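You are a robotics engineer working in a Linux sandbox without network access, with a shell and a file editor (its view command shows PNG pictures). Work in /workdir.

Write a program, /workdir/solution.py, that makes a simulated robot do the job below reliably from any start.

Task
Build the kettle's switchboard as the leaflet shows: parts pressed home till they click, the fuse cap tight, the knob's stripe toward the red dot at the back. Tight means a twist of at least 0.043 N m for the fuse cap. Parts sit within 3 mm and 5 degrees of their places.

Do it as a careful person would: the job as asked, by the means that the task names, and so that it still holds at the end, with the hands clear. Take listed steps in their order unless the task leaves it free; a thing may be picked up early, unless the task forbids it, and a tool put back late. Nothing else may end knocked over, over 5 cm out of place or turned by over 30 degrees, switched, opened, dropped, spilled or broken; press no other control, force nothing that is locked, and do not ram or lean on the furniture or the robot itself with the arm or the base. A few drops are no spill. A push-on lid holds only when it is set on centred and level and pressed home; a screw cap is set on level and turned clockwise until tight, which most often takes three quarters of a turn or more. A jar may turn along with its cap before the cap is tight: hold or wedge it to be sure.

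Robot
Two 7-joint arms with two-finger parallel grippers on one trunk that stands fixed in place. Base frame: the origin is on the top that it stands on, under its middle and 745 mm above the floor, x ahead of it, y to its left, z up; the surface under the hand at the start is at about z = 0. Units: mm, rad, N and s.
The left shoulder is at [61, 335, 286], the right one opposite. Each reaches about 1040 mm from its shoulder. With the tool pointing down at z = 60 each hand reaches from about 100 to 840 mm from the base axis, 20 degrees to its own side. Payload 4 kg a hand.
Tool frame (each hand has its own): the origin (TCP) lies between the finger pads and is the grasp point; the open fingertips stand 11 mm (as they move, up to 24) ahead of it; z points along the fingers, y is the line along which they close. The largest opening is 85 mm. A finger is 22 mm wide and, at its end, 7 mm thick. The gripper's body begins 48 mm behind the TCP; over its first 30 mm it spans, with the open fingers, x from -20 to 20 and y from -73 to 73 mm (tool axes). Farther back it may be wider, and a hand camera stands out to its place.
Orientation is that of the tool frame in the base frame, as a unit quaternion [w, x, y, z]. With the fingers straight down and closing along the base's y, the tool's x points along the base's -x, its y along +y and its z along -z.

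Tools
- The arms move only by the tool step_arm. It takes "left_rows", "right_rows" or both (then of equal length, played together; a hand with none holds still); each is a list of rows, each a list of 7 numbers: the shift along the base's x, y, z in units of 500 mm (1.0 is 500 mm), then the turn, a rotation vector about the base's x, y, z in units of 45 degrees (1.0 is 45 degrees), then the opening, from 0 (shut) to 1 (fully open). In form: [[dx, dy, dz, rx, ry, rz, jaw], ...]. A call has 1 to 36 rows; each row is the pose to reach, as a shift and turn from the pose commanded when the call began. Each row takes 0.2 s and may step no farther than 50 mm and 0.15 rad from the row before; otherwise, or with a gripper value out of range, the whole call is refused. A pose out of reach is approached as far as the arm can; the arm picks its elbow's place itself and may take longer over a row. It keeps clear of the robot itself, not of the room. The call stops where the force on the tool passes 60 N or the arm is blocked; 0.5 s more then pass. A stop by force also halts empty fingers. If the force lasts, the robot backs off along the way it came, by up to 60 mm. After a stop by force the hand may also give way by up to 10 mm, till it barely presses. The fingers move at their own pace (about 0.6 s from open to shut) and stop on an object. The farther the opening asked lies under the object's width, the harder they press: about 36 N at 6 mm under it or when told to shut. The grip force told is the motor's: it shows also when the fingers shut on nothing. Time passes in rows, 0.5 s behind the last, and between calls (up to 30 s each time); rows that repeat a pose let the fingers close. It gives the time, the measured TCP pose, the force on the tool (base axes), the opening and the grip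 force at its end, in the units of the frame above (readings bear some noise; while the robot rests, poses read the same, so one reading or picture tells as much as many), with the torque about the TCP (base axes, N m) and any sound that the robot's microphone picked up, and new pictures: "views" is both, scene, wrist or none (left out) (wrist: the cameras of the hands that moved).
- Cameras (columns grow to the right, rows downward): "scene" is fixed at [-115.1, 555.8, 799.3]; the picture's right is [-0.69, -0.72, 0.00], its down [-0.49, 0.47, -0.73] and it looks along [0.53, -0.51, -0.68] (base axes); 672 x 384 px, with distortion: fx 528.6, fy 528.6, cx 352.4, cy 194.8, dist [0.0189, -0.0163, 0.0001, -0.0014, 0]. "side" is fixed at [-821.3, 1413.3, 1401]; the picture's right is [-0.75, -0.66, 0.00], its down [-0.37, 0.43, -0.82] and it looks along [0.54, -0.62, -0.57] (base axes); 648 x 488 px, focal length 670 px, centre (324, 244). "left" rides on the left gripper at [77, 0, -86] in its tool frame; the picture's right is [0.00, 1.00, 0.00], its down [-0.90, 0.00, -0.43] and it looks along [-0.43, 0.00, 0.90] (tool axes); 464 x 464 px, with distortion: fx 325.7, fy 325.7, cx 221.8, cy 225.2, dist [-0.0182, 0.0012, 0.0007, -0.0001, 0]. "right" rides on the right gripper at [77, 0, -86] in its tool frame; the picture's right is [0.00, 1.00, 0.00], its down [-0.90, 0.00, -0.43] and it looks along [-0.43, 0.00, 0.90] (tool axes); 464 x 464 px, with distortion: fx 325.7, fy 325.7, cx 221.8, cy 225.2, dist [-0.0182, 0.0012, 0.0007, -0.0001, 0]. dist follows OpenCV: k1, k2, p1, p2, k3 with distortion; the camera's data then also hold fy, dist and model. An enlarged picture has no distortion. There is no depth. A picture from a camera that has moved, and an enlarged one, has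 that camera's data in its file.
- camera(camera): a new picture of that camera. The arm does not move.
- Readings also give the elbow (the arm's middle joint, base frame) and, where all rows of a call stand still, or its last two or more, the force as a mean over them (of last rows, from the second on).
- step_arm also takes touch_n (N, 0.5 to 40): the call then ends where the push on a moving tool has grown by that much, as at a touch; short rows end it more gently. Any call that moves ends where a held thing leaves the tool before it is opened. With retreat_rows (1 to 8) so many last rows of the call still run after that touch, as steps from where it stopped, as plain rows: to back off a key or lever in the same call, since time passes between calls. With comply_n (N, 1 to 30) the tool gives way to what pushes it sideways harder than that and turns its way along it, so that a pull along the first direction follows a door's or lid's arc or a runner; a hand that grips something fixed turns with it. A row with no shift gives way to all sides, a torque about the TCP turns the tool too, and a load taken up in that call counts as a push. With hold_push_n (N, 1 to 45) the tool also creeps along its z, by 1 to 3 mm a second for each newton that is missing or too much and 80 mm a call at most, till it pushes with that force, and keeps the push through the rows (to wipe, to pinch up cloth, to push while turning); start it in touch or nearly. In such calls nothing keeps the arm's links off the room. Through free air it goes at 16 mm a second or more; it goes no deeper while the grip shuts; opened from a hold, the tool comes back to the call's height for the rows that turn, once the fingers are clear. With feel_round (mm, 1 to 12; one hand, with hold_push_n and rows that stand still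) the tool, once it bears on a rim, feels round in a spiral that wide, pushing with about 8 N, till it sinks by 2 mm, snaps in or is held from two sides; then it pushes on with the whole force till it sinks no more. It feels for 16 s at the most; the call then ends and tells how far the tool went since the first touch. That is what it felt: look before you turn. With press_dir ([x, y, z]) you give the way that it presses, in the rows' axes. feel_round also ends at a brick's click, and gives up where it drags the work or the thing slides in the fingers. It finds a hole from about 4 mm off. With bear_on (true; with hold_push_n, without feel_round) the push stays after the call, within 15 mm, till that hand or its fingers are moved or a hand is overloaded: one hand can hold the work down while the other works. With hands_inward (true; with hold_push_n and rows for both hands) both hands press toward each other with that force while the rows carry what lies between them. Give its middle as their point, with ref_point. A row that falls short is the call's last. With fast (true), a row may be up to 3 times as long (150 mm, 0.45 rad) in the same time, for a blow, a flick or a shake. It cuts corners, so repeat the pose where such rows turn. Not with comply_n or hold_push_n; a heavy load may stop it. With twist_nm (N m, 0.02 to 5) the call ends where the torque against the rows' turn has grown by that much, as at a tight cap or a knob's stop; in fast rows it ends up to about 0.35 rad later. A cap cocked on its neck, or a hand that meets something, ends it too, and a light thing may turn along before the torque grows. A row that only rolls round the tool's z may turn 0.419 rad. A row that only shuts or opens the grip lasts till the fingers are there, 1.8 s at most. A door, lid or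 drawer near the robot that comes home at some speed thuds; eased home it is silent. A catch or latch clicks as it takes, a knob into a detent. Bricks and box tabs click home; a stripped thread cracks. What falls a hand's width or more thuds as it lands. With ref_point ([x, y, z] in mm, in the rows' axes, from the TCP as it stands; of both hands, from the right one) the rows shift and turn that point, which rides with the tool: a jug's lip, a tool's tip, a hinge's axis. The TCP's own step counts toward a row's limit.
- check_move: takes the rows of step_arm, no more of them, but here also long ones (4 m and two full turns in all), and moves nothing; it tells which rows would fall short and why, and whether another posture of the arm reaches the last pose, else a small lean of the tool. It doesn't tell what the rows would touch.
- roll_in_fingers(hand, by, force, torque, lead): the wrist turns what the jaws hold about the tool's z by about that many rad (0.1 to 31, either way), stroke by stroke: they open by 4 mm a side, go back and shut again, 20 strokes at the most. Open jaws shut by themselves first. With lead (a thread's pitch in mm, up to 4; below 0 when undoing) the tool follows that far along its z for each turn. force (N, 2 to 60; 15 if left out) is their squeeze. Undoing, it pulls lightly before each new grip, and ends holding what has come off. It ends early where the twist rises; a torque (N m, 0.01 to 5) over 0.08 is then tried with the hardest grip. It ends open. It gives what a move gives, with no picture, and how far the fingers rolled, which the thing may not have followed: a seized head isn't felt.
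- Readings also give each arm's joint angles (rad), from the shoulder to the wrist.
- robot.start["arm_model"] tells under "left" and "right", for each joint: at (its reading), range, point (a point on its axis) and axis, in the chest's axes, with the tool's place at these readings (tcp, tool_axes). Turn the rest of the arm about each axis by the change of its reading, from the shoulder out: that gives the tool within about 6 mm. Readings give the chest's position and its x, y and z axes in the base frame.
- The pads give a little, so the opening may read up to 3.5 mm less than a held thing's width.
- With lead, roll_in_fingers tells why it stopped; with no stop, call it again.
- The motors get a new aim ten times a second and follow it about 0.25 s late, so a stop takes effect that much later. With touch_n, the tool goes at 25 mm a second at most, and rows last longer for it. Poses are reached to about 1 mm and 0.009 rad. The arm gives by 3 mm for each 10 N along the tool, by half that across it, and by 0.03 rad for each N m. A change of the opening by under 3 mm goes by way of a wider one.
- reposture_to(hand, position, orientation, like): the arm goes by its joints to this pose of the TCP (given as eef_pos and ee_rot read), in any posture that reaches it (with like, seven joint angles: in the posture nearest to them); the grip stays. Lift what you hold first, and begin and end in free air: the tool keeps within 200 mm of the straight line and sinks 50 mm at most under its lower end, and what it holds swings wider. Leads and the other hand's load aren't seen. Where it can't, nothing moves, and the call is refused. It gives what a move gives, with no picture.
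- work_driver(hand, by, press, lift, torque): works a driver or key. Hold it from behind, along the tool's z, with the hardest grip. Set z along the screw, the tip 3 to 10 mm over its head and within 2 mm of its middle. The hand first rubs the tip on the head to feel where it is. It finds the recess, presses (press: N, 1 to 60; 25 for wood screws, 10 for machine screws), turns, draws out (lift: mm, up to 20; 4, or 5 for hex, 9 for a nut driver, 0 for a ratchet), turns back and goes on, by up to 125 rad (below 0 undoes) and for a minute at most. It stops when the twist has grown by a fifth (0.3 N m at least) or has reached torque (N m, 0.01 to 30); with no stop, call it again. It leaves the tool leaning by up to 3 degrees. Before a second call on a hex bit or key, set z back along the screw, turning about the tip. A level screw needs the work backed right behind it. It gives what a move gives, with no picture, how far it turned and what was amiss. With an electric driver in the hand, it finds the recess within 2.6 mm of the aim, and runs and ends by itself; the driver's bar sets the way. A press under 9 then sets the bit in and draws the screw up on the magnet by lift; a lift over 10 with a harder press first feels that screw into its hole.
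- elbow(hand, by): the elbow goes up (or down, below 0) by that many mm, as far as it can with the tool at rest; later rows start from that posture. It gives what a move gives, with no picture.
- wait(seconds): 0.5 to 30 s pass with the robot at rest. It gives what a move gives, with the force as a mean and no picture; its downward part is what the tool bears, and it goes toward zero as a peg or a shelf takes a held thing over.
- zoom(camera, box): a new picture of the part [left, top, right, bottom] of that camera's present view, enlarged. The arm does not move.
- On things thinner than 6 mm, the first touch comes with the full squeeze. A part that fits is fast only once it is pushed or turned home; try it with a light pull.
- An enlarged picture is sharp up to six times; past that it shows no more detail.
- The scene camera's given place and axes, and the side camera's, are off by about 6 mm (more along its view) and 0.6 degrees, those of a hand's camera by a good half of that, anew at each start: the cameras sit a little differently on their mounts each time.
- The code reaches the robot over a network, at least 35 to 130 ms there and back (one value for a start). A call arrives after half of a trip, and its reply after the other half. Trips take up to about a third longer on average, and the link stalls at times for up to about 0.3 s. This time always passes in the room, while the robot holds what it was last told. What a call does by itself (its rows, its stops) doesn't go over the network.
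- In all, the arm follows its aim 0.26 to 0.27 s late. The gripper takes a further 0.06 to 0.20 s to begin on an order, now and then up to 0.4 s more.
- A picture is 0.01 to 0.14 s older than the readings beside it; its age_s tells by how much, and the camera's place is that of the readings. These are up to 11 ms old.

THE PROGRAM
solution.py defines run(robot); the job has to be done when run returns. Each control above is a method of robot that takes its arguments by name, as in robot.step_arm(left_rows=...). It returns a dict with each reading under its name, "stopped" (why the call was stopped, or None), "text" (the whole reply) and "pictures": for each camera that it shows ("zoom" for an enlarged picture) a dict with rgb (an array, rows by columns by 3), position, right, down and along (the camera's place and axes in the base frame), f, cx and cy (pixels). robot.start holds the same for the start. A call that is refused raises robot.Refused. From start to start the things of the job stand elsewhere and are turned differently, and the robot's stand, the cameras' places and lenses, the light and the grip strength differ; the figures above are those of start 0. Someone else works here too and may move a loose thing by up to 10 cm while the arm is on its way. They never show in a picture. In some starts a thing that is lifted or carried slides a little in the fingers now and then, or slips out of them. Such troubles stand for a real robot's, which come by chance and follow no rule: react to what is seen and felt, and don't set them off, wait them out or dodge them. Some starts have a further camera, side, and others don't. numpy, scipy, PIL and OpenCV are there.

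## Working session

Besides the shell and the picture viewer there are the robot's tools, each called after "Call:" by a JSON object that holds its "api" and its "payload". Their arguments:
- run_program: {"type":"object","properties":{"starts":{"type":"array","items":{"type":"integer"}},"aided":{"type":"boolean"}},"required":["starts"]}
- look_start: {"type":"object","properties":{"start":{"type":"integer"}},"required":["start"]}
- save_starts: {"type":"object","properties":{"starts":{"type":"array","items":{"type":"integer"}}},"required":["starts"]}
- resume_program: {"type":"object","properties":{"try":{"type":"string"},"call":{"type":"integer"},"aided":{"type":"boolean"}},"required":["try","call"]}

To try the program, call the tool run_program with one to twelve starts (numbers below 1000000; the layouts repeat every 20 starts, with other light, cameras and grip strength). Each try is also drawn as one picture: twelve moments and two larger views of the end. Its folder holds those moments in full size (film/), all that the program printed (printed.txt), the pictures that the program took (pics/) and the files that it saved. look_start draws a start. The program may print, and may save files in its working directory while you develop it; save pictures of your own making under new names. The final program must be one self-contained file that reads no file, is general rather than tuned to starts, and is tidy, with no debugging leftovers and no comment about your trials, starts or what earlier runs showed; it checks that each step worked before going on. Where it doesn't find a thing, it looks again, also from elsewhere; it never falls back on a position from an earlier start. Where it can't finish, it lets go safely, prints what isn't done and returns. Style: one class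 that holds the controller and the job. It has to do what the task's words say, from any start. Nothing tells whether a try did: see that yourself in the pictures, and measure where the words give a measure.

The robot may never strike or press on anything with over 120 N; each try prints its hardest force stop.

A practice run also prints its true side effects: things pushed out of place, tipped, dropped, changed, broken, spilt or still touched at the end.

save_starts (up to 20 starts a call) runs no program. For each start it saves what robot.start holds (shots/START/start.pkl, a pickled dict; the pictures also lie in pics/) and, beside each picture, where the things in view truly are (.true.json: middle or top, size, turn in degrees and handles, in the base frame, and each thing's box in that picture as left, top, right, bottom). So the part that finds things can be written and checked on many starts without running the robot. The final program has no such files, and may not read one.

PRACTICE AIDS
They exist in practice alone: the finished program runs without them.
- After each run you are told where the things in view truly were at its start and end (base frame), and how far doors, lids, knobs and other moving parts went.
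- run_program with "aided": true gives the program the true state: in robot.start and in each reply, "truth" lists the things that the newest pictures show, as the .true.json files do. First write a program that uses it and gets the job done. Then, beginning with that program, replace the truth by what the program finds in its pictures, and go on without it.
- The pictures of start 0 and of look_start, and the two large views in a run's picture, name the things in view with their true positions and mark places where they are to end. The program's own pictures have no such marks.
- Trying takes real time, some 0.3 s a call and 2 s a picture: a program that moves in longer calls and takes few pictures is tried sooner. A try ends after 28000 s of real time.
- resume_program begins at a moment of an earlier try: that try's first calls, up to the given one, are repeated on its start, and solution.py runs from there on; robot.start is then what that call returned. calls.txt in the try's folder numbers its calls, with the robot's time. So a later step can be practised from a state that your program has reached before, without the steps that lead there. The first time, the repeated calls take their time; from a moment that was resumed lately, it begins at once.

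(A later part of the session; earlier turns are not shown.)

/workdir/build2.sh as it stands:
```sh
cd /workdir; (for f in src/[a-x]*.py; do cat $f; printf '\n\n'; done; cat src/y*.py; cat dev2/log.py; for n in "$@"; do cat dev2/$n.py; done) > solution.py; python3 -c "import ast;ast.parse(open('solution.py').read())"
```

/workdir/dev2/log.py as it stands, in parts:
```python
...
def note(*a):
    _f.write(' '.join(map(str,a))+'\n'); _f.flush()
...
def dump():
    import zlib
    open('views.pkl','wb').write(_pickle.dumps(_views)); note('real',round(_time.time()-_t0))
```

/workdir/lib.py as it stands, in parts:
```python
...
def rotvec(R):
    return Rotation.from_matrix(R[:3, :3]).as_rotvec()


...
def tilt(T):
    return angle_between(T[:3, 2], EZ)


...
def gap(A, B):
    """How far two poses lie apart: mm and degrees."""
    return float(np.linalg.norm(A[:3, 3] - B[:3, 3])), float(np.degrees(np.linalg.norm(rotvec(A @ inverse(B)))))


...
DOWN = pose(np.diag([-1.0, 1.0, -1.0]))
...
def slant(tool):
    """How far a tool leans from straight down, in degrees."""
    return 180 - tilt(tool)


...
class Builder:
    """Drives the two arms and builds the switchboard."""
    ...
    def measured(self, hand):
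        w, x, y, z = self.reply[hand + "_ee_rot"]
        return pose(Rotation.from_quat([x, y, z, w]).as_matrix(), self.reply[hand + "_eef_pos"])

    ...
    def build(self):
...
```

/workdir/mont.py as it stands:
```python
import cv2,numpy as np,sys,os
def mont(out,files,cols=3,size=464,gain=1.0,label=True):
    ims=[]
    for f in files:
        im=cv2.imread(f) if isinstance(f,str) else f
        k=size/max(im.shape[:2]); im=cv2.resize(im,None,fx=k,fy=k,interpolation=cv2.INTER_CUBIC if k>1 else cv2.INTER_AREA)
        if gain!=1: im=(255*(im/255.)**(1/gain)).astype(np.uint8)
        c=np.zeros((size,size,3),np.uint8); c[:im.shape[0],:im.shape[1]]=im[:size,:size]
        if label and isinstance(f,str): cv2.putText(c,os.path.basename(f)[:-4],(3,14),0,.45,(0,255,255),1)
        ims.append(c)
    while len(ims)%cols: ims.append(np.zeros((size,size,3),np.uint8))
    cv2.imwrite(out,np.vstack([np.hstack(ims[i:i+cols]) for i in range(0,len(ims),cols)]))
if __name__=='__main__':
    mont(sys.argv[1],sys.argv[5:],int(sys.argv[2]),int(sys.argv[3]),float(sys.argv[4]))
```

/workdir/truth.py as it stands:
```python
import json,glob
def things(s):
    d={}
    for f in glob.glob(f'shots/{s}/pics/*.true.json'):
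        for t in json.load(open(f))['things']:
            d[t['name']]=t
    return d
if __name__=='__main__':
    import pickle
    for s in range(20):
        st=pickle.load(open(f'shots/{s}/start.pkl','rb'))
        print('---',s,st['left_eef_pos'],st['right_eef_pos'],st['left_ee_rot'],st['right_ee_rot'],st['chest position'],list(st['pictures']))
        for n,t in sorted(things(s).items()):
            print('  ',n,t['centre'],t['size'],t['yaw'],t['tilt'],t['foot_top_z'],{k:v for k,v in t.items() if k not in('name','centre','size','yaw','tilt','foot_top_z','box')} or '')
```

```bash
cd /workdir; cat src/y4_job.py; cat dbg.py; cat mock.py; cat dev2/d1.py
```

```text
    # ------------------------------------------------------------ picking and placing

    def settle(self, hand, goal, tolerance=0.3):
        """Creep till the hand's reading agrees with the goal."""
        for _ in range(4):
            away, turned = gap(self.measured(hand), goal)
            if away < tolerance and turned < tolerance / 2:
                return
            self.move_exactly(hand, goal, stride=6)

    def feel_way(self, hand, goal, force=6, slow=12.0):
        """Move straight to a goal, slowly over the last stretch; False where something is touched before."""
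        aim = self.corrected(hand, goal)
        path = glide(self.aim[hand], aim, stride=1.5)
        fast = max(0, len(path) - int(slow / 1.5))
        return self.follow(hand, path[:fast][::-3][::-1] + path[fast:], touch_n=force)

    def check_hold(self):
        held = self.held
        if abs(self.width(held.hand) - held.width) > min(4.5, 0.6 * held.width):
            self.last_seen[held.part.name], self.held = self.measured(held.hand) @ held.T, None
            raise RuntimeError("it is not in the fingers")

    def pick(self, plan):
        """Take a part up as planned; False if it turns out to lie differently."""
        part, hand = plan.part, plan.hand
        self.failures.append((hand, self.loose[part.name] @ plan.grasp))
        self.opening[hand] = min(85.0, plan.width + plan.spare)
        if not self.go(hand, self.loose[part.name] @ plan.grasp @ shift(z=-BACK_OFF), plan.first_posture):
            raise RuntimeError("the way to it is barred")
        found = self.look_at_part(hand, part, self.loose[part.name])
        if not found.plausible:
            self.failures.pop()
            self.forget(part.name)
            raise RuntimeError("it is no longer where it was")
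        away, turned = gap(found.T @ plan.grasp, self.loose[part.name] @ plan.grasp)
        self.loose[part.name], tool = found.T, found.T @ plan.grasp
        room = clearance(carried(tool, working_spheres(plan.width)), self.obstacles(but=[part.name]))
        if away > 8 or turned > 12 or room < 0.5:
            self.failures.pop()
            return False
        self.move_exactly(hand, tool @ shift(z=0.2 * -BACK_OFF - 18), stride=20)
        if not self.feel_way(hand, tool):
            self.forget(part.name)
            raise RuntimeError("the fingers met something")
        self.settle(hand, tool, 0.8)
        self.grip(hand, 0)
        miss = inverse(self.measured(hand)) @ tool
        in_hand = twist([0, rotvec(miss)[1], 0, miss[0, 3], 0, miss[2, 3]]) @ inverse(plan.grasp)
        self.held = SimpleNamespace(hand=hand, part=part, T=in_hand, width=plan.width, sure=tilt(found.T) < 0.5)
        self.forget(part.name)
        self.check_hold()
        self.move(hand, shift(z=30) @ self.aim[hand], stride=8)
        self.check_hold()
        return True

    def carry(self, goal, posture=None):
        """Bring the held part to a pose."""
        held = self.held
        for _ in range(2):
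            arrived = self.travel(held.hand, goal @ inverse(held.T), posture)
            self.check_hold()
            if arrived:
                return
        raise RuntimeError("the way with it is barred")

    def sight_held(self, views):
        """Measure how the part lies in the fingers."""
        held = self.held
        shape, tool = held.part.shape, self.measured(held.hand)
        screens, expected = surroundings(self.things()).screens, tool @ held.T
        spin = 0.2 if held.part.is_round else 8

        def fit(guess, pitch, depth):
            T = fit_pose(shape, guess, views, (2.5, 1.5, 1, 0.7, 0.5), (8, pitch, spin, 0.02, 0.02, depth), screens, tool[:3, :3])
            return edge_support(shape, T, views, 0.4, screens)[0], T

        slips = np.array([tool @ about((0, 0, tip_depth(held.width) - 4), shift(x, 0, z) @ turn(EY, angle)) @ held.T
                          for x, z, angle in itertools.product(range(-10, 11, 2), range(-4, 13, 2), range(-30, 31, 5))])
        likeliest = slips[np.argsort(-rough_scores(shape, slips, views, 150))[:3]]
        support, T = fit(expected, *((8, 3) if held.sure else (0.5, 0.7)))
        free_support, free = max((fit(guess, 0.1, 0.1) for guess in (expected, *likeliest)), key=lambda item: item[0])
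        if free_support > support + 0.1:
            support, T, held.sure = free_support, free, False
        if support < 0.25:
            raise RuntimeError("it cannot be made out in the fingers")
        held.T = inverse(tool) @ T

    def sight_case(self, views):
        """Measure where the case is, past whatever the hand holds."""
        shape, held = assembly(self.built), self.held
        screens = moved_planes(self.measured(held.hand) @ held.T, held.part.shape.planes) if held else ()
        case, support = best_fit(shape, [self.case], views, (2.5, 1.5, 1, 0.7, 0.5), LEVEL, screens)
        if support < 0.4:
            case, support = best_fit(shape, [case, *around(self.case, 4)], views, (6, 4, 2.5, 1.5, 1, 0.5), LEVEL, screens)
        if support > 0.25:
            self.case = case
        return support > 0.25

    def let_go(self):
        """Open the fingers a little and note where the part was left."""
        held, self.held = self.held, None
        self.loose[held.part.name] = self.measured(held.hand) @ held.T
        self.grip(held.hand, held.width + SPARE)

    def back_off(self, hand):
        self.move(hand, self.aim[hand] @ shift(z=-BACK_OFF), stride=12)

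    def put_down(self, place, posture=None):
        """Set the held part down in a pose."""
        held = self.held
        self.carry(shift(z=35) @ place, posture)
        self.sight_held([self.look(held.hand, apply(shift(z=35) @ place, held.part.shape.middle), 1.6 * held.part.shape.size.max())])
        self.move_exactly(held.hand, shift(z=20) @ place @ inverse(held.T), stride=10)
        self.feel_way(held.hand, shift(z=-1.5) @ place @ inverse(held.T), force=4)
        self.check_hold()
        self.let_go()
        self.back_off(held.hand)

    def recover(self):
        """After a mishap: set down what is held and lift the hands clear."""
        if self.held:
            hand, part = self.held.hand, self.held.part
            T = self.measured(hand) @ self.held.T
            self.move(hand, shift(z=float(np.clip(CASE_TOP + 45 - T[2, 3], 0, 60))) @ self.aim[hand], stride=8)
            turned = T if tilt(T) > 25 else leaning(T[:3, 2], EZ) @ T
            places = [self.board @ FRAME_REST @ seat for seat in seats(FRAME)] if part is FRAME else [
                set_on(part, spot, turned) for spot in self.free_spots(part, T[:3, 3])]
            for place in sorted(places, key=lambda place: round(gap(place, T)[1] / 90)):
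                try:
                    if self.held and self.travel(hand, shift(z=30) @ place @ inverse(self.held.T)):
                        self.check_hold()
                        self.feel_way(hand, shift(z=-6) @ place @ inverse(self.held.T), force=4, slow=24)
                        self.let_go()
                except RuntimeError:
                    break
            if self.held:
                self.feel_way(hand, shift(z=-self.aim[hand][2, 3]) @ self.aim[hand], force=4, slow=0)
                self.let_go()
            self.forget(part.name)
        for hand in HANDS:
            if self.aim[hand][2, 3] < 125:
                self.back_off(hand)

    # ------------------------------------------------------------ fitting

    def insert(self, plan):
        """Bring the held part into its guide and leave it there."""
        held, part, hand = self.held, plan.part, plan.hand

        def over(height):
            return shift(z=height) @ self.case @ plan.goal.seat @ inverse(held.T)

        def height():
            return (self.measured(hand) @ held.T - self.case @ part.seat)[2, 3]

        def sight(close):
            self.check_hold()
            views = [self.look(hand)]
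            if close:
                for end in (-95, 0, 95) if part is FRAME else (0,):
                    point = apply(self.measured(hand) @ held.T, part.shape.middle + end * EX)
                    if in_picture(views[0], project(views[0], point)[0], -40):
                        views.append(self.look(hand, point, 80))
            self.sight_held(views[-1:] if part is not FRAME else views)
            if not self.sight_case(views):
                self.recover()
                self.find_case()
                raise RuntimeError("the case was not where it had been")

        hover = 42 - part.seat[2, 3]
        self.carry(shift(z=hover) @ self.case @ plan.goal.seat, plan.second_posture)
        sight(False)
        self.move_exactly(hand, over(hover - 3), stride=10)
        self.feel_way(hand, over(part.entry + 4), slow=0)
        for nudge in ((0, 0), (0, 0), (0, 0), (1, 0), (-1, 0), (0, 1), (0, -1)):
            sight(True)
            aside = shift(*self.case[:3, :2] @ nudge * (0.6 if part is FRAME else 1.2))
            self.settle(hand, aside @ over(part.entry + 2.5))
            self.feel_way(hand, aside @ over(part.release), force=5, slow=30)
            self.check_hold()
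            if height() < part.entry - 2.5:
                if height() > part.release + 1.5:
                    self.move(hand, shift(z=part.release - height()) @ self.aim[hand], stride=1.5)
                self.let_go()
                return
            if abs(height() - part.entry) < 2.5:
                held.T = inverse(self.measured(hand)) @ shift(z=part.entry - height()) @ self.measured(hand) @ held.T
                held.sure = True
            self.move(hand, shift(z=part.entry + 4 - height()) @ self.aim[hand], stride=3)
        raise RuntimeError("it does not enter its place")

    def stand_over(self, part, height, opening):
        """Bring a hand upright over a part's seat, its fingertips at this height of the part; gives the hand."""
        tools = [self.case @ seat @ shift(z=height + tip_depth(opening)) @ DOWN
                 for seat in (part.seat @ turn(EZ, angle) for angle in range(0, 360, 30 if part.is_round else 180))]
        for hand, tool in itertools.product(HANDS, tools):
            away, turned = gap(self.aim[hand], tool)
            if away < 60 and turned < 20:
                self.move(hand, raised(self.aim[hand], tool[2, 3]), stride=8)
                self.opening[hand] = opening
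                self.move_exactly(hand, tool, stride=15, rest=1)
                return hand, tool
        for hand in HANDS:
            if self.aim[hand][2, 3] < 160:
                self.back_off(hand)
        solids = self.obstacles()
        ways = [(self.reach(hand, shift(z=10) @ tool, solids), hand, tool) for hand in HANDS for tool in tools[::1 + 2 * part.is_round]]
        for (posture, _), hand, tool in sorted(ways, key=lambda way: way[0][1] + 0.3 * self.is_parked(way[1])):
            self.opening[hand] = opening
            if posture is not None and self.go(hand, shift(z=25) @ tool, posture) and self.move_exactly(hand, tool, stride=12):
                return hand, tool
        raise RuntimeError("no hand gets over its place")

    def press(self, part, heard):
        """Press a part that sits in its guide home with the fingertips; gives the hand."""
        opening, top, force = part.press
        lead = part.entry + 3
        hand, tool = self.stand_over(part, top + lead, opening)
        for push in (force, min(force + 12, 40)):
            self.settle(hand, tool, 0.7)
            self.feel_way(hand, shift(z=-lead - push / 3.3) @ tool, force=push, slow=lead / 2 + push / 3.3)
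            proud = self.measured(hand)[2, 3] - tool[2, 3] + lead
            self.move(hand, shift(z=lead + self.measured(hand)[2, 3] - self.aim[hand][2, 3] - proud) @ self.aim[hand], stride=8)
            if proud < 2 and self.sounds[heard:][-1:] in (["snap"], ["click"]):
                return hand
        if proud < 1.5:
            print(f"The {part.name} sits at its depth, but no click was heard.")
            return hand
        self.forget(part.name)
        raise RuntimeError("it does not go home")

    def screw(self, part):
        """Turn the cap that sits on its neck till it is tight; gives the hand."""
        lead = part.band[1] + part.entry - 8
        hand, tool = self.stand_over(part, 11 + lead, part.shape.size[0] + 12)
        self.settle(hand, tool, 0.5)
        if not self.feel_way(hand, shift(z=-lead) @ tool):
            self.forget(part.name)
            raise RuntimeError("the fingers met something")
        self.settle(hand, shift(z=-lead) @ tool, 0.5)
        for _ in range(4):
            self.order("roll_in_fingers", hand=hand, by=14, force=15, torque=0.15, lead=1.5)
            self.aim[hand], self.opening[hand] = self.measured(hand), self.width(hand)
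            if self.reply["stopped"]:
                self.move(hand, shift(z=lead) @ self.aim[hand], stride=8)
                return hand
        self.forget(part.name)
        raise RuntimeError("it does not get tight")

    def in_guide(self, part):
        T = inverse(self.case @ part.seat) @ self.loose[part.name]
        return np.linalg.norm(T[:2, 3]) < 3.5 and T[2, 3] < part.entry - 1 and tilt(T) < 10

    def advance(self, part, heard):
        """Take the next step with a part; True once it is in its place."""
        if part.name not in self.loose:
            self.search(part)
        if not self.in_guide(part):
            plan = self.plan(part)
            if not self.pick(plan):
                return False
            if plan.goal.seat is None:
                self.put_down(plan.goal.T, plan.second_posture)
                return False
            self.insert(plan)
        if part.press:
            hand = self.press(part, heard)
        elif part.name == "fuse cap":
            hand = self.screw(part)
        else:
            hand = self.stand_over(part, part.band[1] + 20, 20)[0]
        self.move(hand, shift(z=25) @ self.aim[hand], stride=15)
        return self.confirm(hand, part)

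    def confirm(self, hand, part):
        """See that a part sits in its place."""
        self.forget(part.name)
        self.sight_case([self.look(hand)])
        found = self.look_at_part(hand, part, self.case @ part.seat)
        away, turned = min(gap(found.T, self.case @ seat) for seat in seats(part)) if part.folds else (
            gap(found.T, self.case @ part.seat)[0], 0)
        if not found.plausible:
            raise RuntimeError("it is not in its place")
        self.built.append(part.name)
        return True

    def fit(self, part):
        heard, self.failures = len(self.sounds), []
        for _ in range(12):
            try:
                if self.advance(part, heard):
                    return
            except (RuntimeError, self.robot.Refused) as trouble:
                print(f"Trouble with the {part.name}: {trouble}.")
                self.recover()
        raise RuntimeError(f"the {part.name} could not be fitted")

    def build(self):
        try:
            self.survey()
            for part in PARTS.values():
                self.fit(part)
            print("The switchboard is built.")
        except (RuntimeError, self.robot.Refused) as trouble:
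            print(f"Stopped: {trouble}. Not done: {', '.join(name for name in PARTS if name not in self.built)}.")
        self.recover()
        for hand in HANDS:
            self.park(hand)


def run(robot):
    Builder(robot).build()
import sys,pickle,glob,time
src=''.join(open(f).read()+'\n\n' for f in sorted(glob.glob('/workdir/src/[a-x]*.py')))+''.join(open(f).read() for f in sorted(glob.glob('/workdir/src/y*.py')))
open('/workdir/lib.py','w').write(src)
sys.path.insert(0,'/workdir')
from lib import *
from mont import mont
np.set_printoptions(precision=3,suppress=True,linewidth=170)
def overlay(view,items,k=2,gain=1.3,label=None):
    im=cv2.resize((255*(view.rgb[:,:,::-1]/255.)**(1/gain)).astype(np.uint8),None,fx=k,fy=k,interpolation=cv2.INTER_CUBIC)
    for shape,T in items:
        idx,rim=seen_edges(shape,T,view)
        uv,_=project(view,apply(T,shape.points[idx]))
        for p in uv: cv2.circle(im,(int(((p[0]+.5)*k-.5)*16),int(((p[1]+.5)*k-.5)*16)),int(8*k+8),(255,0,255),-1,cv2.LINE_AA,4)
    if label: cv2.putText(im,label,(4,int(28*k)),0,.9*k,(0,255,255),int(2*k))
    return im
def records(run): return pickle.load(open(f'/workdir/runs/{run}/views.pkl','rb'))
def view_of(e,mount=None):
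    v=make_view(e['pic'],e['hand'],e['tcp'],e['mount'] if mount is None else mount[e['hand']])
    v.robot_depth=cv2.resize(e['depth'],tuple(v.size.tolist()),interpolation=cv2.INTER_NEAREST).astype(np.float32); v.e=e
    return v
def truths(R):
    d={}
    for e in R:
        for t in e['truth'] or []: d.setdefault(t['name'],t)
    return d
DATA=[22,24,27,28,30,31,32,33,34,35,37,39]
"""Kinematic stand-in for the robot, for checking the program's logic offline."""
import sys,pickle,os
sys.path.insert(0,'/workdir')
import numpy as np
import solution as S
from solution import *
from truth import things
class Refused(Exception): pass
class Mock:
    Refused=Refused
    def __init__(self,s):
        os.chdir('/workdir'); st=pickle.load(open(f'shots/{s}/start.pkl','rb')); self.truth=list(things(s).values()); os.chdir('/tmp')
        self.start=st; st['truth']=self.truth; self.t=0
        chest=pose(np.array(st["chest axes"]).T,st["chest position"])
        self.arms={h:make_arm(st['arm_model'][h],chest) for h in HANDS}
        self.q={h:np.array(st[h+'_joint angles']) for h in HANDS}; self.w={h:85. for h in HANDS}; self.T={}
        for h in HANDS:
            w,x,y,z=st[h+'_ee_rot']; self.T[h]=pose(Rotation.from_quat([x,y,z,w]).as_matrix(),st[h+'_eef_pos'])
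        self.swings=0
    def reply(self,text='',stopped=None):
        r=dict(text=text,stopped=stopped,time_s=round(self.t,1))
        for h in HANDS:
            x,y,z,w=Rotation.from_matrix(self.T[h][:3,:3]).as_quat()
            r.update({h+'_eef_pos':self.T[h][:3,3].round(1).tolist(),h+'_ee_rot':[w,x,y,z],h+'_force':[0,0,0],h+'_torque':[0,0,0],h+'_width':round(self.w[h],1),h+'_joint angles':self.q[h].tolist(),h+'_grasp_force':0})
        return r
    def step_arm(self,left_rows=None,right_rows=None,**o):
        self.t+=0.6
        for h,rows in (('left',left_rows),('right',right_rows)):
            if not rows: continue
            assert 1<=len(rows)<=36
            A=self.T[h]
            for r in rows:
                r=np.array(r); T=pose(twist([*r[3:6]*np.pi/4,0,0,0])[:3,:3]@A[:3,:3],A[:3,3]+r[:3]*500); d,a=gap(T,self.T[h])
                assert d<=50 and np.radians(a)<=.15 and 0<=r[6]<=1,(d,a,r)
                q,ok=solve_joints(self.arms[h],T[None],self.q[h][None],8); self.t+=.2
                if not ok[0]: return self.reply('out of reach')
                self.q[h]=q[0]; self.T[h]=T; self.w[h]=r[6]*85
        return self.reply()
    def reposture_to(self,hand,position,orientation,like):
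        w,x,y,z=orientation; self.T[hand]=pose(Rotation.from_quat([x,y,z,w]).as_matrix(),position)
        self.t+=1.5+2*np.abs(self.q[hand]-like).max(); self.q[hand]=np.array(like); self.swings+=1
        return self.reply()
    def zoom(self,camera,box):
        assert min(box)>=0 and max(box)<=464 and box[2]>box[0] and box[3]>box[1],box
        C=self.T[camera]@CAMERA_IN_TOOL; p=self.start['pictures'][camera]; k=464/(box[2]-box[0])
        return dict(truth=self.truth,pictures=dict(zoom=dict(rgb=np.zeros((464,464,3),np.uint8),position=C[:3,3],right=C[:3,0],down=C[:3,1],along=C[:3,2],f=p['f']*k,cx=(p['cx']-box[0])*k,cy=(p['cy']-box[1])*k)))
if __name__=='__main__':
    import time
    for s in map(int,sys.argv[1:]):
        m=Mock(s); t=time.time(); S._views.clear(); S.note('=== start',s); S.run(m); print(s,'sim',round(m.t),'cpu',round(time.time()-t,1),'swings',m.swings,'views',len(S._views))
def run(robot):
    try: job(robot)
    finally: dump()
def job(robot):
    b=Builder(robot); truth={}
    def learn():
        for t in getattr(b,'truth',None) or b.reply.get('truth') or []: truth.setdefault(t['name'],t)
    learn(); rng=np.random.default_rng(0)
    def visit(h,T,zooms=True):
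        ok=b.travel(h,T)
        if not ok: note('NO WAY',h,T[:3,3])
        v=b.look(h); learn()
        if not zooms: return
        for n,t in truth.items():
            if n in('leaflet','green work board'): continue
            P=np.array(t['centre'],float); big=n in('switchboard case','cover frame')
            if in_sight(v,P[None])[0] and in_picture(v,project(v,P)[0],15): b.look(h,P+rng.normal(0,3,3),320 if big else 90)
    for h in HANDS: b.move(h,raised(b.aim[h],330))
    sides=(('left',1),('right',-1)) if b.aim['left'][1,3]<-b.aim['right'][1,3] else (('right',-1),('left',1))
    for h,s in sides: visit(h,camera_over(430,s*400-20,430,lean=25))
    for h,s in sides: visit(h,camera_over(430,s*140-20,430,lean=25))
    c=truth['switchboard case']['centre']; b.case=shift(c[0],c[1],59)@turn(EZ,-90); b.board=shift(c[0]-40,c[1],9)@turn(EZ,-90)
    l=truth['leaflet']; b.leaflet=shift(*l['centre'][:2],0)@turn(EZ,l['yaw'])@shift(0,-97)
    for h,s in sides: visit(h,camera_over(300,s*140-20,430))
    for h,s in sides: visit(h,camera_over(300,s*400-20,430))
    for h,s in sides:
        visit(h,camera_over(c[0]+60,c[1],290),False)
        visit(h,camera_over(c[0],c[1]-s*80,270,yaw=90*s),False)
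        if not b.travel(h,upright_tool(330,s*450,300)): note('NO WAY park')
```

```bash
cd /workdir; cat > dev2/d2.py <<'EOF'
_print=print
def print(*a):
    note('PRINT',*a); _print(*a)
def _wrap(name,show):
    f=getattr(Builder,name)
    def g(self,*a,**k):
        r=f(self,*a,**k)
        try: note('>>',name,show(self,r,*a,**k))
        except Exception as e: note('>>',name,'?',repr(e))
        return r
    setattr(Builder,name,g)
def _p(T): return f"{np.round(T[:3,3],1).tolist()} tilt {tilt(T):.1f} yaw {np.degrees(np.arctan2(T[1,0],T[0,0])):.1f}"
def _t(T): return f"{np.round(T[:3,3],2).tolist()} r{np.round(np.degrees(rotvec(T)),1).tolist()}"
_wrap('survey',lambda b,r: f"board {_p(b.board)} case {_p(b.case)} leaflet {_p(b.leaflet)}")
_wrap('search',lambda b,r,part: part.name+' '+'; '.join(f"{n} {_p(T)}" for n,T in b.loose.items()))
_wrap('plan',lambda b,r,part: f"{part.name} {r.hand} cost {r.cost:.2f} w {r.width:.0f} spare {r.spare} grasp {_t(r.grasp@DOWN)} slant {slant(b.loose[part.name]@r.grasp):.0f} {'seat' if r.goal.seat is not None else 'rest'} {_p(r.goal.T)}")
_wrap('look_at_part',lambda b,r,h,part,T: f"{part.name} sup {r.support:.2f} col {r.colour:.2f} {_p(r.T)} moved {np.round(gap(r.T,T),1)}")
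_wrap('sight_held',lambda b,r,v: f"{_t(DOWN@b.held.T)} sure {b.held.sure} at {_p(b.measured(b.held.hand)@b.held.T)}")
_wrap('sight_case',lambda b,r,v: f"{r} {np.round(b.case[:3,3],2)} {np.degrees(np.arctan2(b.case[1,0],b.case[0,0])):.2f}")
_wrap('fit',lambda b,r,part: f"========== {part.name} done")
def run(robot):
    try: Builder(robot).build()
    except BaseException:
        import traceback; note(traceback.format_exc()); raise
    finally: dump()
EOF
sh build2.sh d2; python3 mock.py 2>&1 | tail -3; sed -i 's/S.run(m)/S.run(m)/' mock.py; timeout 200 python3 mock.py 0 2>&1 | tail -5
```

```text
Stopped: the case on its board is not to be seen. Not done: fuse holder, pilot lamp, red switch, three-pin socket, white switch, two-pin socket, timer unit, cover frame, fuse, fuse cap, timer knob, night light.
0 sim 41 cpu 2.9 swings 0 views 8
```

Call:
{"api": "run_program", "payload": {"starts": [0,1], "aided": true}}

```text
start 0: the program ran to its end; ended at 1026 s after 561 calls; force stops 0; side effects: none; picture: runs/019_start0/film.png
truly, at the start (base frame, mm): fuse middle [435.0, 300.0, 27.0], turned -90.0 degrees; fuse holder middle [531.0, 170.0, 19.0], turned -51.0 degrees; pilot lamp middle [224.0, -214.0, 26.0], turned -64.0 degrees; red switch middle [342.0, -228.0, 26.0], turned 14.0 degrees; three-pin socket middle [489.0, 315.0, 25.0], turned 88.0 degrees; white switch middle [198.0, 206.0, 26.0], turned -34.0 degrees; two-pin socket middle [483.0, 385.0, 16.0], turned 70.0 degrees; timer unit middle [443.0, -255.0, 30.0], turned 48.0 degrees; cover frame middle [255.0, -10.0, 24.0], turned -90.0 degrees; fuse cap middle [418.0, 328.0, 20.0], turned -97.0 degrees; timer knob middle [283.0, -394.0, 9.0], turned -89.0 degrees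; night light middle [476.0, -362.0, 34.0], turned -108.0 degrees; switchboard case middle [380.0, -10.0, 34.0], turned -90.0 degrees; green work board middle [340.0, -10.0, 14.0], turned -90.0 degrees; leaflet middle [610.0, -110.0, 133.0], turned -90.0 degrees
truly, at the end (base frame, mm): fuse middle [435.0, 300.0, 27.0], turned -90.0 degrees; fuse holder middle [380.0, 91.0, 58.0], turned -90.0 degrees; pilot lamp middle [380.0, 68.0, 56.0], turned -90.0 degrees; red switch middle [380.0, 46.0, 56.0], turned 90.0 degrees; three-pin socket middle [380.0, 12.0, 55.0], turned -90.0 degrees; two-pin socket middle [380.0, -55.0, 55.0], turned -90.0 degrees; timer unit middle [380.0, -100.0, 60.0], turned -90.0 degrees; cover frame middle [380.0, -10.0, 64.0], turned -90.0 degrees; fuse cap middle [418.0, 328.0, 20.0], turned -97.0 degrees; timer knob middle [283.0, -394.0, 9.0], turned -89.0 degrees; night light middle [476.0, -362.0, 34.0], turned -108.0 degrees
Trouble with the fuse: it is no longer where it was.
Trouble with the fuse: it is no longer where it was.
Trouble with the fuse: it is no longer where it was.
Trouble with the fuse: it is no longer where it was.
Trouble with the fuse: it is no longer where it was.
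Trouble with the fuse: no hand can get at it.
Trouble with the fuse: it is no longer where it was.
Trouble with the fuse: no hand can get at it.
Trouble with the fuse: it is no longer where it was.
Trouble with the fuse: no hand can get at it.
Trouble with the fuse: it is no longer where it was.
Trouble with the fuse: it is no longer where it was.
Stopped: the fuse could not be fitted. Not done: fuse, fuse cap, timer knob, night light.

start 1: the program ran to its end; ended at 1100 s after 557 calls; force stops 0; side effects: none; picture: runs/019_start1/film.png
truly, at the start (base frame, mm): fuse middle [435.0, 300.0, 27.0], turned -90.0 degrees; fuse holder middle [409.0, 221.0, 28.0], turned 47.0 degrees; pilot lamp middle [403.0, -190.0, 26.0], turned 104.0 degrees; red switch middle [281.0, -251.0, 26.0], turned -62.0 degrees; three-pin socket middle [355.0, 354.0, 25.0], turned 90.0 degrees; white switch middle [213.0, 225.0, 26.0], turned 146.0 degrees; two-pin socket middle [172.0, 28.0, 20.0], turned 81.0 degrees; timer unit middle [131.0, -258.0, 21.0], turned -10.0 degrees; cover frame middle [255.0, -10.0, 24.0], turned -90.0 degrees; fuse cap middle [335.0, 245.0, 20.0], turned -158.0 degrees; timer knob middle [299.0, -323.0, 18.0], turned -99.0 degrees; night light middle [383.0, -303.0, 34.0], turned -100.0 degrees; leaflet middle [610.0, -110.0, 133.0], turned -90.0 degrees; switchboard case middle [380.0, -10.0, 34.0], turned -90.0 degrees; green work board middle [340.0, -10.0, 14.0], turned -90.0 degrees
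truly, at the end (base frame, mm): fuse middle [435.0, 300.0, 27.0], turned -90.0 degrees; fuse holder middle [380.0, 91.0, 58.0], turned 90.0 degrees; pilot lamp middle [380.0, 69.0, 56.0], turned 90.0 degrees; red switch middle [380.0, 46.0, 56.0], turned -90.0 degrees; three-pin socket middle [380.0, 12.0, 55.0], turned -90.0 degrees; white switch middle [380.0, -21.0, 56.0], turned 90.0 degrees; two-pin socket middle [380.0, -55.0, 55.0], turned 90.0 degrees; timer unit middle [380.0, -100.0, 60.0], turned -90.0 degrees; cover frame middle [380.0, -10.0, 64.0], turned -90.0 degrees; fuse cap middle [335.0, 245.0, 20.0], turned -158.0 degrees; timer knob middle [299.0, -323.0, 18.0], turned -99.0 degrees; night light middle [383.0, -303.0, 34.0], turned -100.0 degrees; green work board middle [340.0, -10.0, 14.0], turned -90.0 degrees; switchboard case middle [380.0, -10.0, 34.0], turned -90.0 degrees; leaflet middle [610.0, -110.0, 133.0], turned -90.0 degrees
Trouble with the fuse: it is no longer where it was.
Trouble with the fuse: it is no longer where it was.
Trouble with the fuse: it is no longer where it was.
Trouble with the fuse: it is no longer where it was.
Trouble with the fuse: it is no longer where it was.
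Trouble with the fuse: it is no longer where it was.
Trouble with the fuse: it is no longer where it was.
Trouble with the fuse: no hand can get at it.
Trouble with the fuse: it is no longer where it was.
Trouble with the fuse: it is no longer where it was.
Trouble with the fuse: it is no longer where it was.
Trouble with the fuse: the way to it is barred.
Stopped: the fuse could not be fitted. Not done: fuse, fuse cap, timer knob, night light.
```

View /workdir/runs/019_start0/film.png

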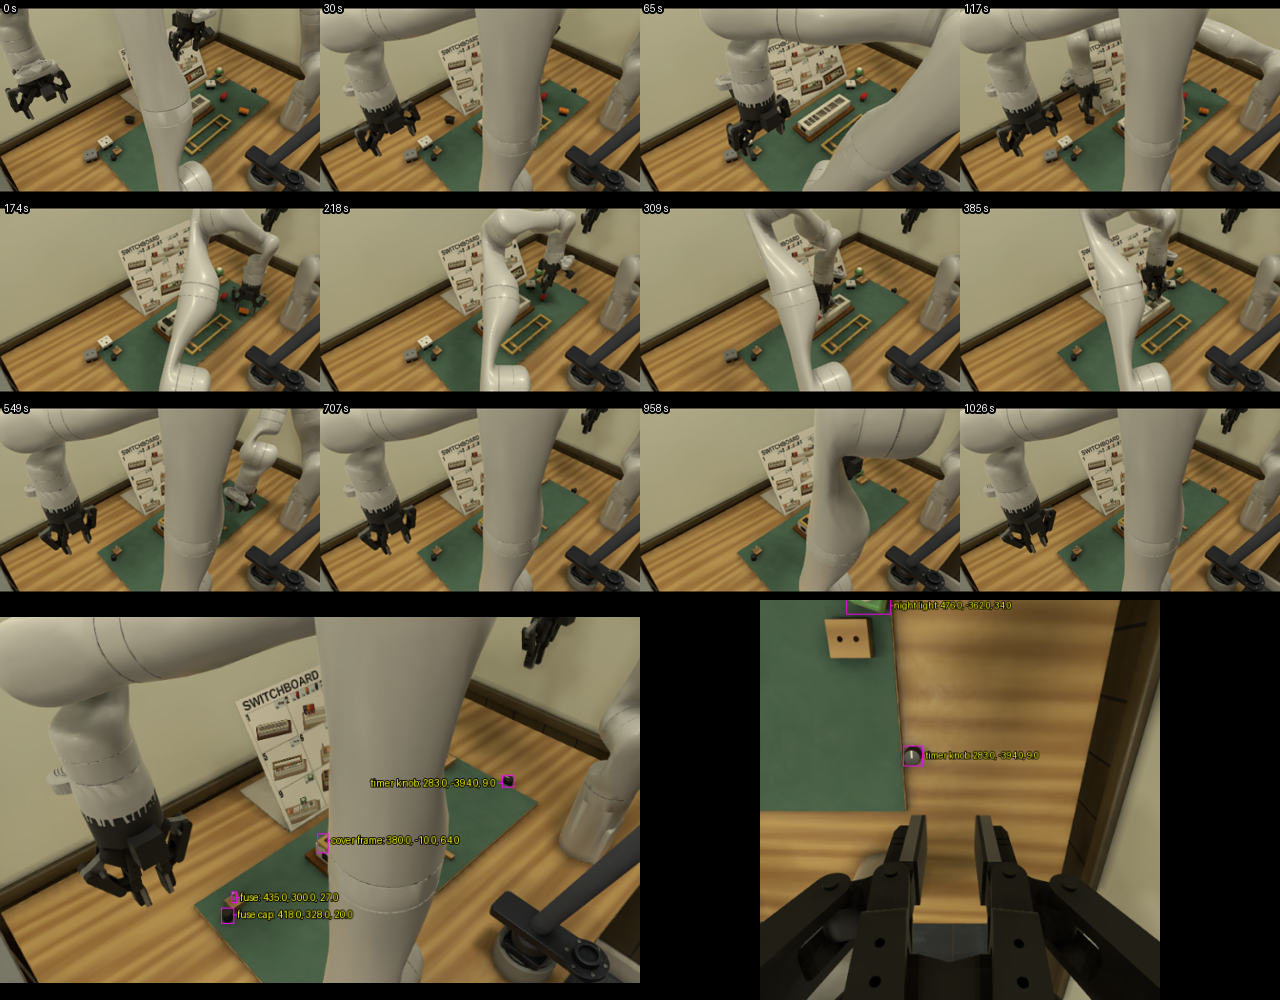

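```bash
cd /workdir; ls runs/019_start0; grep -E '^>>|PRINT|real' runs/019_start0/log.txt | cut -c1-200 | head -150
```

```text
calls.txt
film
film.png
log.txt
pics
printed.txt
solution.py
views.pkl
>> survey board [340.4, -9.8, 9.0] tilt 0.0 yaw -90.0 case [380.1, -10.1, 59.0] tilt 0.0 yaw -90.0 leaflet [515.1, -109.7, -0.0] tilt 0.0 yaw -89.9
>> search fuse holder cover frame [254.5, -9.8, 16.7] tilt 1.0 yaw -89.9; timer unit [442.8, -254.4, 9.0] tilt 0.0 yaw 47.7; three-pin socket [489.3, 315.5, 9.0] tilt 0.0 yaw 87.8; two-pin socket [483
>> plan fuse holder right cost 0.33 w 22 spare 18 grasp [0.0, 0.0, 42.0] r[0.0, 0.0, 90.0] slant 0 seat [380.0, 90.7, 49.0] tilt 0.0 yaw 90.0
>> look_at_part fuse holder sup 0.81 col 0.73 [530.4, 169.2, -0.0] tilt 0.0 yaw 128.7 moved [1.1 0.1]
>> sight_held [0.24, 0.6, -41.41] r[-0.1, 0.1, -90.0] sure True at [377.2, 92.2, 100.9] tilt 0.2 yaw 90.1
>> sight_case True [379.58 -10.06  59.  ] -89.96
>> sight_held [0.72, 0.45, -41.42] r[-0.1, 0.0, -90.0] sure True at [382.5, 91.1, 62.7] tilt 0.4 yaw 90.1
>> sight_case True [379.72 -10.12  59.  ] -89.91
>> sight_case True [380.37 -10.15  59.  ] -89.89
>> look_at_part fuse holder sup 0.78 col 0.86 [381.3, 90.1, 38.9] tilt 1.4 yaw -89.5 moved [1.2 1.4]
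>> fit ========== fuse holder done
>> plan pilot lamp left cost 0.64 w 40 spare 18 grasp [7.0, -0.0, 40.5] r[0.0, 0.0, 180.0] slant 0 seat [380.2, 68.0, 49.0] tilt 0.0 yaw -89.9
>> look_at_part pilot lamp sup 0.68 col 0.81 [224.1, -213.8, 9.0] tilt 0.0 yaw -63.5 moved [0.5 0.1]
>> sight_held [8.13, 0.4, -41.08] r[0.2, -0.0, -180.0] sure True at [381.4, 67.6, 101.0] tilt 0.1 yaw -89.9
>> sight_case True [379.99  -9.58  59.  ] -89.94
>> sight_held [9.91, -0.28, -43.16] r[1.3, -0.0, -180.0] sure False at [380.3, 72.2, 61.4] tilt 0.7 yaw -89.9
>> sight_case True [380.34  -9.58  59.  ] -90.04
>> sight_held [8.8, -0.06, -40.82] r[1.2, -0.0, -180.0] sure True at [380.7, 66.7, 63.0] tilt 0.3 yaw -90.1
>> sight_case True [380.17  -9.66  59.  ] -89.84
>> sight_case True [380.35  -9.97  59.  ] -90.08
>> look_at_part pilot lamp sup 0.69 col 0.52 [383.2, 69.1, 39.1] tilt 5.6 yaw -90.8 moved [2.9 5.7]
>> fit ========== pilot lamp done
>> plan red switch left cost 0.59 w 40 spare 18 grasp [-7.0, 0.0, 40.5] r[0.0, 0.0, 0.0] slant 0 seat [380.4, 45.6, 49.0] tilt 0.0 yaw 89.9
>> look_at_part red switch sup 0.68 col 0.87 [343.0, -227.8, 9.0] tilt 0.0 yaw 13.9 moved [0.9 0.1]
>> sight_held [8.82, 0.04, -42.83] r[-0.0, -0.5, 0.0] sure False at [379.6, 46.9, 97.1] tilt 0.5 yaw 90.0
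>> sight_case True [380.63  -9.76  59.  ] -90.08
>> sight_held [8.55, -0.04, -42.38] r[0.0, -0.5, -0.0] sure False at [382.2, 46.9, 63.6] tilt 0.3 yaw 90.0
>> sight_case True [380.21  -9.63  59.  ] -90.03
>> sight_held [7.24, -0.46, -40.2] r[-0.0, -0.6, 0.0] sure True at [381.7, 44.2, 63.3] tilt 0.2 yaw 90.2
>> sight_case True [380.42  -9.63  59.  ] -90.06
>> sight_case True [379.97  -9.7   59.  ] -89.99
>> look_at_part red switch sup 0.64 col 0.72 [381.8, 46.5, 39.0] tilt 4.0 yaw -90.1 moved [2. 4.]
>> fit ========== red switch done
>> plan three-pin socket left cost 0.32 w 40 spare 18 grasp [0.0, 0.0, 40.5] r[0.0, 0.0, 180.0] slant 0 seat [380.0, 12.3, 49.0] tilt 0.0 yaw -90.0
>> look_at_part three-pin socket sup 0.92 col 0.87 [488.9, 314.9, 9.0] tilt 0.0 yaw 87.8 moved [0.8 0. ]
>> sight_held [-0.18, -0.08, -40.19] r[-0.2, -0.0, -180.0] sure True at [381.3, 13.3, 101.5] tilt 0.4 yaw -90.1
>> sight_case True [379.98  -9.86  59.  ] -89.83
>> sight_held [-0.13, 0.03, -40.15] r[-0.3, -0.0, -180.0] sure True at [379.2, 10.4, 62.3] tilt 0.3 yaw -89.8
>> sight_case True [380.18  -9.72  59.  ] -89.93
>> sight_case True [379.92  -9.79  59.  ] -89.94
>> look_at_part three-pin socket sup 0.85 col 0.80 [380.1, 12.3, 39.1] tilt 0.2 yaw -89.7 moved [0.3 0.3]
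>> fit ========== three-pin socket done
>> plan white switch right cost 0.63 w 40 spare 18 grasp [7.0, 0.0, 40.5] r[0.0, 0.0, 0.0] slant 0 seat [379.9, -21.4, 49.0] tilt 0.0 yaw -89.9
>> look_at_part white switch sup 0.72 col 0.82 [198.4, 206.3, 9.0] tilt 0.0 yaw -33.9 moved [0.5 0.1]
>> sight_held [-6.3, 0.41, -40.68] r[-0.0, 0.2, -0.0] sure True at [378.7, -22.1, 103.1] tilt 0.2 yaw -89.9
>> sight_case True [380.26 -10.27  59.  ] -89.97
>> sight_held [-6.06, 0.45, -40.7] r[0.0, 0.2, -0.0] sure True at [380.4, -21.8, 62.9] tilt 0.2 yaw -90.1
>> sight_case True [380.54 -10.63  59.  ] -89.99
>> sight_case True [380.1  -10.31  59.  ] -90.04
>> look_at_part white switch sup 0.67 col 0.70 [381.1, -21.7, 38.9] tilt 1.9 yaw -89.4 moved [1. 2.]
>> fit ========== white switch done
>> plan two-pin socket left cost 0.40 w 40 spare 18 grasp [0.0, 0.0, 40.5] r[0.0, 0.0, 0.0] slant 0 seat [380.1, -55.5, 49.0] tilt 0.0 yaw 90.0
>> look_at_part two-pin socket sup 0.78 col 0.78 [482.5, 384.5, -0.0] tilt 0.0 yaw -109.6 moved [1.  0.2]
>> sight_held [1.31, 0.05, -42.26] r[0.0, -0.7, -0.0] sure False at [379.0, -54.1, 97.8] tilt 0.3 yaw 89.8
>> sight_case True [380.69 -10.04  59.  ] -89.95
>> sight_held [0.94, -0.01, -41.75] r[0.0, -0.2, -0.0] sure False at [381.8, -55.4, 64.7] tilt 0.4 yaw 90.0
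>> sight_case True [380.25  -9.66  59.  ] -90.00
>> sight_case True [380.56 -10.11  59.  ] -89.96
>> look_at_part two-pin socket sup 0.81 col 0.78 [380.2, -55.4, 38.9] tilt 0.9 yaw -90.0 moved [0.4 0.9]
>> fit ========== two-pin socket done
>> plan timer unit left cost 0.36 w 40 spare 18 grasp [0.0, 0.0, 40.5] r[0.0, 0.0, 180.0] slant 0 seat [380.6, -99.9, 49.0] tilt 0.0 yaw -90.0
>> look_at_part timer unit sup 0.87 col 0.90 [442.8, -254.9, 9.0] tilt 0.0 yaw 47.8 moved [0.6 0.1]
>> sight_held [0.67, -0.22, -41.2] r[0.0, 0.0, 180.0] sure True at [380.6, -99.3, 102.3] tilt 0.2 yaw -89.6
>> sight_case True [380.32  -9.83  59.  ] -89.86
>> sight_held [0.78, -0.05, -41.2] r[0.0, 0.0, 180.0] sure True at [381.0, -99.8, 62.4] tilt 0.5 yaw -90.0
>> sight_case True [380.23  -9.84  59.  ] -90.00
>> sight_held [0.31, -0.01, -41.47] r[-1.7, -0.0, -180.0] sure False at [380.7, -99.8, 60.8] tilt 1.2 yaw -90.0
>> sight_case True [380.23  -9.48  59.  ] -90.00
>> sight_case True [380.43  -9.68  59.  ] -89.85
>> look_at_part timer unit sup 0.81 col 0.82 [380.5, -99.8, 38.9] tilt 1.1 yaw -89.9 moved [0.4 1.1]
>> fit ========== timer unit done
>> plan cover frame left cost 0.56 w 60 spare 18 grasp [40.0, -0.0, 19.4] r[0.0, 0.0, 180.0] slant 1 seat [380.4, -9.7, 62.0] tilt 0.0 yaw -89.9
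>> look_at_part cover frame sup 0.58 col 0.84 [255.8, -9.8, 16.8] tilt 6.2 yaw -90.2 moved [1.4 7.1]
>> sight_held [40.25, 0.3, -19.26] r[0.7, 0.0, -180.0] sure False at [379.6, -9.7, 101.8] tilt 0.7 yaw -89.8
>> sight_case True [380.48 -10.07  59.  ] -89.89
>> sight_held [40.26, 0.66, -18.3] r[1.9, -0.0, -179.7] sure False at [379.9, -11.0, 74.8] tilt 0.8 yaw -89.6
>> sight_case True [380.3   -9.46  59.  ] -89.98
>> sight_case True [380.55  -9.89  59.  ] -89.88
>> look_at_part cover frame sup 0.65 col 0.72 [380.3, -13.8, 58.9] tilt 1.5 yaw -89.6 moved [3.9 1.6]
>> fit ========== cover frame done
>> search fuse night light [476.2, -361.4, 9.0] tilt 0.0 yaw 72.2; timer knob [282.3, -394.0, -0.0] tilt 0.0 yaw -90.6; fuse cap [418.3, 328.8, 9.0] tilt 0.0 yaw -63.0; fuse [245.7, -165.9, 9.9] tilt 
>> plan fuse right cost 1.07 w 6 spare 18 grasp [0.0, 0.0, 46.32] r[-0.0, -0.0, -150.0] slant 16 seat [380.3, 90.9, 58.3] tilt 0.0 yaw 30.1
>> look_at_part fuse sup 0.01 col -0.99 [233.7, -188.1, 10.3] tilt 32.3 yaw 49.9 moved [25.2 21. ]
PRINT Trouble with the fuse: it is no longer where it was.
>> search fuse night light [476.2, -361.4, 9.0] tilt 0.0 yaw 72.2; timer knob [282.3, -394.0, -0.0] tilt 0.0 yaw -90.6; fuse cap [418.3, 328.8, 9.0] tilt 0.0 yaw -63.0; fuse [236.3, 110.9, 43.0] tilt 
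>> plan fuse right cost 5.89 w 6 spare 18 grasp [20.27, -11.71, -5.91] r[151.2, -40.5, 62.6] slant 28 rest [253.1, 155.8, 12.6] tilt 90.0 yaw 102.6
>> look_at_part fuse sup 0.00 col -0.97 [248.1, 102.9, 41.7] tilt 170.6 yaw -53.7 moved [14.3 18.7]
PRINT Trouble with the fuse: it is no longer where it was.
>> search fuse night light [476.2, -361.4, 9.0] tilt 0.0 yaw 72.2; timer knob [282.3, -394.0, -0.0] tilt 0.0 yaw -90.6; fuse cap [418.3, 328.8, 9.0] tilt 0.0 yaw -63.0; fuse [233.6, -149.0, 43.1] tilt
>> plan fuse right cost 5.82 w 6 spare 18 grasp [12.33, 21.36, 3.26] r[-61.8, 107.1, 35.7] slant 41 rest [250.7, -181.5, 12.6] tilt 90.0 yaw -122.9
>> look_at_part fuse sup 0.00 col -0.96 [205.4, -152.5, 46.0] tilt 173.6 yaw 17.2 moved [28.6 17.3]
PRINT Trouble with the fuse: it is no longer where it was.
>> search fuse night light [476.2, -361.4, 9.0] tilt 0.0 yaw 72.2; timer knob [282.3, -394.0, -0.0] tilt 0.0 yaw -90.6; fuse cap [418.3, 328.8, 9.0] tilt 0.0 yaw -63.0; fuse [239.5, 106.3, 43.5] tilt 
>> plan fuse left cost 6.75 w 6 spare 18 grasp [17.93, 10.35, -4.37] r[-39.0, 145.5, 10.4] slant 15 rest [249.8, 162.8, 12.6] tilt 90.0 yaw -51.9
>> look_at_part fuse sup 0.00 col -0.97 [215.4, 97.0, 45.7] tilt 177.0 yaw -1.9 moved [25.9 18.7]
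PRINT Trouble with the fuse: it is no longer where it was.
>> search fuse night light [476.2, -361.4, 9.0] tilt 0.0 yaw 72.2; timer knob [282.3, -394.0, -0.0] tilt 0.0 yaw -90.6; fuse cap [418.3, 328.8, 9.0] tilt 0.0 yaw -63.0; fuse [205.0, 391.5, 0.0] tilt 0
>> plan fuse right cost 1.41 w 6 spare 18 grasp [-7.86, 0.0, 46.85] r[-23.5, 0.0, 178.5] slant 15 seat [380.3, 90.9, 58.3] tilt 0.0 yaw 60.1
>> look_at_part fuse sup 0.01 col -1.00 [212.6, 382.6, -4.5] tilt 10.6 yaw 75.6 moved [12.5 17.4]
PRINT Trouble with the fuse: it is no longer where it was.
>> search fuse night light [476.2, -361.4, 9.0] tilt 0.0 yaw 72.2; timer knob [282.3, -394.0, -0.0] tilt 0.0 yaw -90.6; fuse cap [418.3, 328.8, 9.0] tilt 0.0 yaw -63.0; fuse [201.4, 82.5, 44.1] tilt 1
PRINT Trouble with the fuse: no hand can get at it.
>> search fuse night light [476.2, -361.4, 9.0] tilt 0.0 yaw 72.2; timer knob [282.3, -394.0, -0.0] tilt 0.0 yaw -90.6; fuse cap [418.3, 328.8, 9.0] tilt 0.0 yaw -63.0; fuse [198.2, 389.3, -0.0] tilt 
>> plan fuse right cost 1.45 w 6 spare 18 grasp [-3.93, 6.81, 46.85] r[-15.7, 9.1, 119.2] slant 15 seat [380.3, 90.9, 58.3] tilt 0.0 yaw 120.1
>> look_at_part fuse sup 0.01 col -1.00 [194.3, 380.2, -1.1] tilt 10.3 yaw 165.8 moved [10.  10.5]
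PRINT Trouble with the fuse: it is no longer where it was.
>> search fuse night light [476.2, -361.4, 9.0] tilt 0.0 yaw 72.2; timer knob [282.3, -394.0, -0.0] tilt 0.0 yaw -90.6; fuse cap [418.3, 328.8, 9.0] tilt 0.0 yaw -63.0; fuse [195.8, 75.2, 43.7] tilt 1
PRINT Trouble with the fuse: no hand can get at it.
>> search fuse night light [476.2, -361.4, 9.0] tilt 0.0 yaw 72.2; timer knob [282.3, -394.0, -0.0] tilt 0.0 yaw -90.6; fuse cap [418.3, 328.8, 9.0] tilt 0.0 yaw -63.0; fuse [202.0, 396.5, -0.0] tilt 
>> plan fuse right cost 1.40 w 6 spare 18 grasp [-7.86, 0.0, 46.85] r[-23.5, 0.0, 178.5] slant 15 seat [380.3, 90.9, 58.3] tilt 0.0 yaw 60.1
>> look_at_part fuse sup 0.00 col -1.00 [197.9, 382.8, -1.9] tilt 11.5 yaw 76.7 moved [14.3 15.4]
PRINT Trouble with the fuse: it is no longer where it was.
>> search fuse night light [476.2, -361.4, 9.0] tilt 0.0 yaw 72.2; timer knob [282.3, -394.0, -0.0] tilt 0.0 yaw -90.6; fuse cap [418.3, 328.8, 9.0] tilt 0.0 yaw -63.0; fuse [205.4, 83.3, 44.1] tilt 1
PRINT Trouble with the fuse: no hand can get at it.
>> search fuse night light [476.2, -361.4, 9.0] tilt 0.0 yaw 72.2; timer knob [282.3, -394.0, -0.0] tilt 0.0 yaw -90.6; fuse cap [418.3, 328.8, 9.0] tilt 0.0 yaw -63.0; fuse [201.0, 391.7, -0.0] tilt 
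>> plan fuse right cost 1.41 w 6 spare 18 grasp [-6.81, 3.93, 46.85] r[-19.6, 5.3, 148.9] slant 15 seat [380.3, 90.9, 58.3] tilt 0.0 yaw 90.1
>> look_at_part fuse sup 0.01 col -1.00 [210.4, 384.6, -4.5] tilt 10.6 yaw 107.8 moved [12.7 16.9]
PRINT Trouble with the fuse: it is no longer where it was.
>> search fuse night light [476.2, -361.4, 9.0] tilt 0.0 yaw 72.2; timer knob [282.3, -394.0, -0.0] tilt 0.0 yaw -90.6; fuse cap [418.3, 328.8, 9.0] tilt 0.0 yaw -63.0; fuse [207.8, 86.4, 9.4] tilt 7.
>> plan fuse left cost 0.95 w 6 spare 18 grasp [0.0, 0.0, 46.32] r[0.0, 0.0, 180.0] slant 8 seat [380.3, 90.9, 58.3] tilt 0.0 yaw -29.9
>> look_at_part fuse sup 0.33 col -0.42 [188.8, 88.9, 10.1] tilt 5.8 yaw -90.8 moved [19.1 16.2]
PRINT Trouble with the fuse: it is no longer where it was.
PRINT Stopped: the fuse could not be fitted. Not done: fuse, fuse cap, timer knob, night light.
real 1943
```

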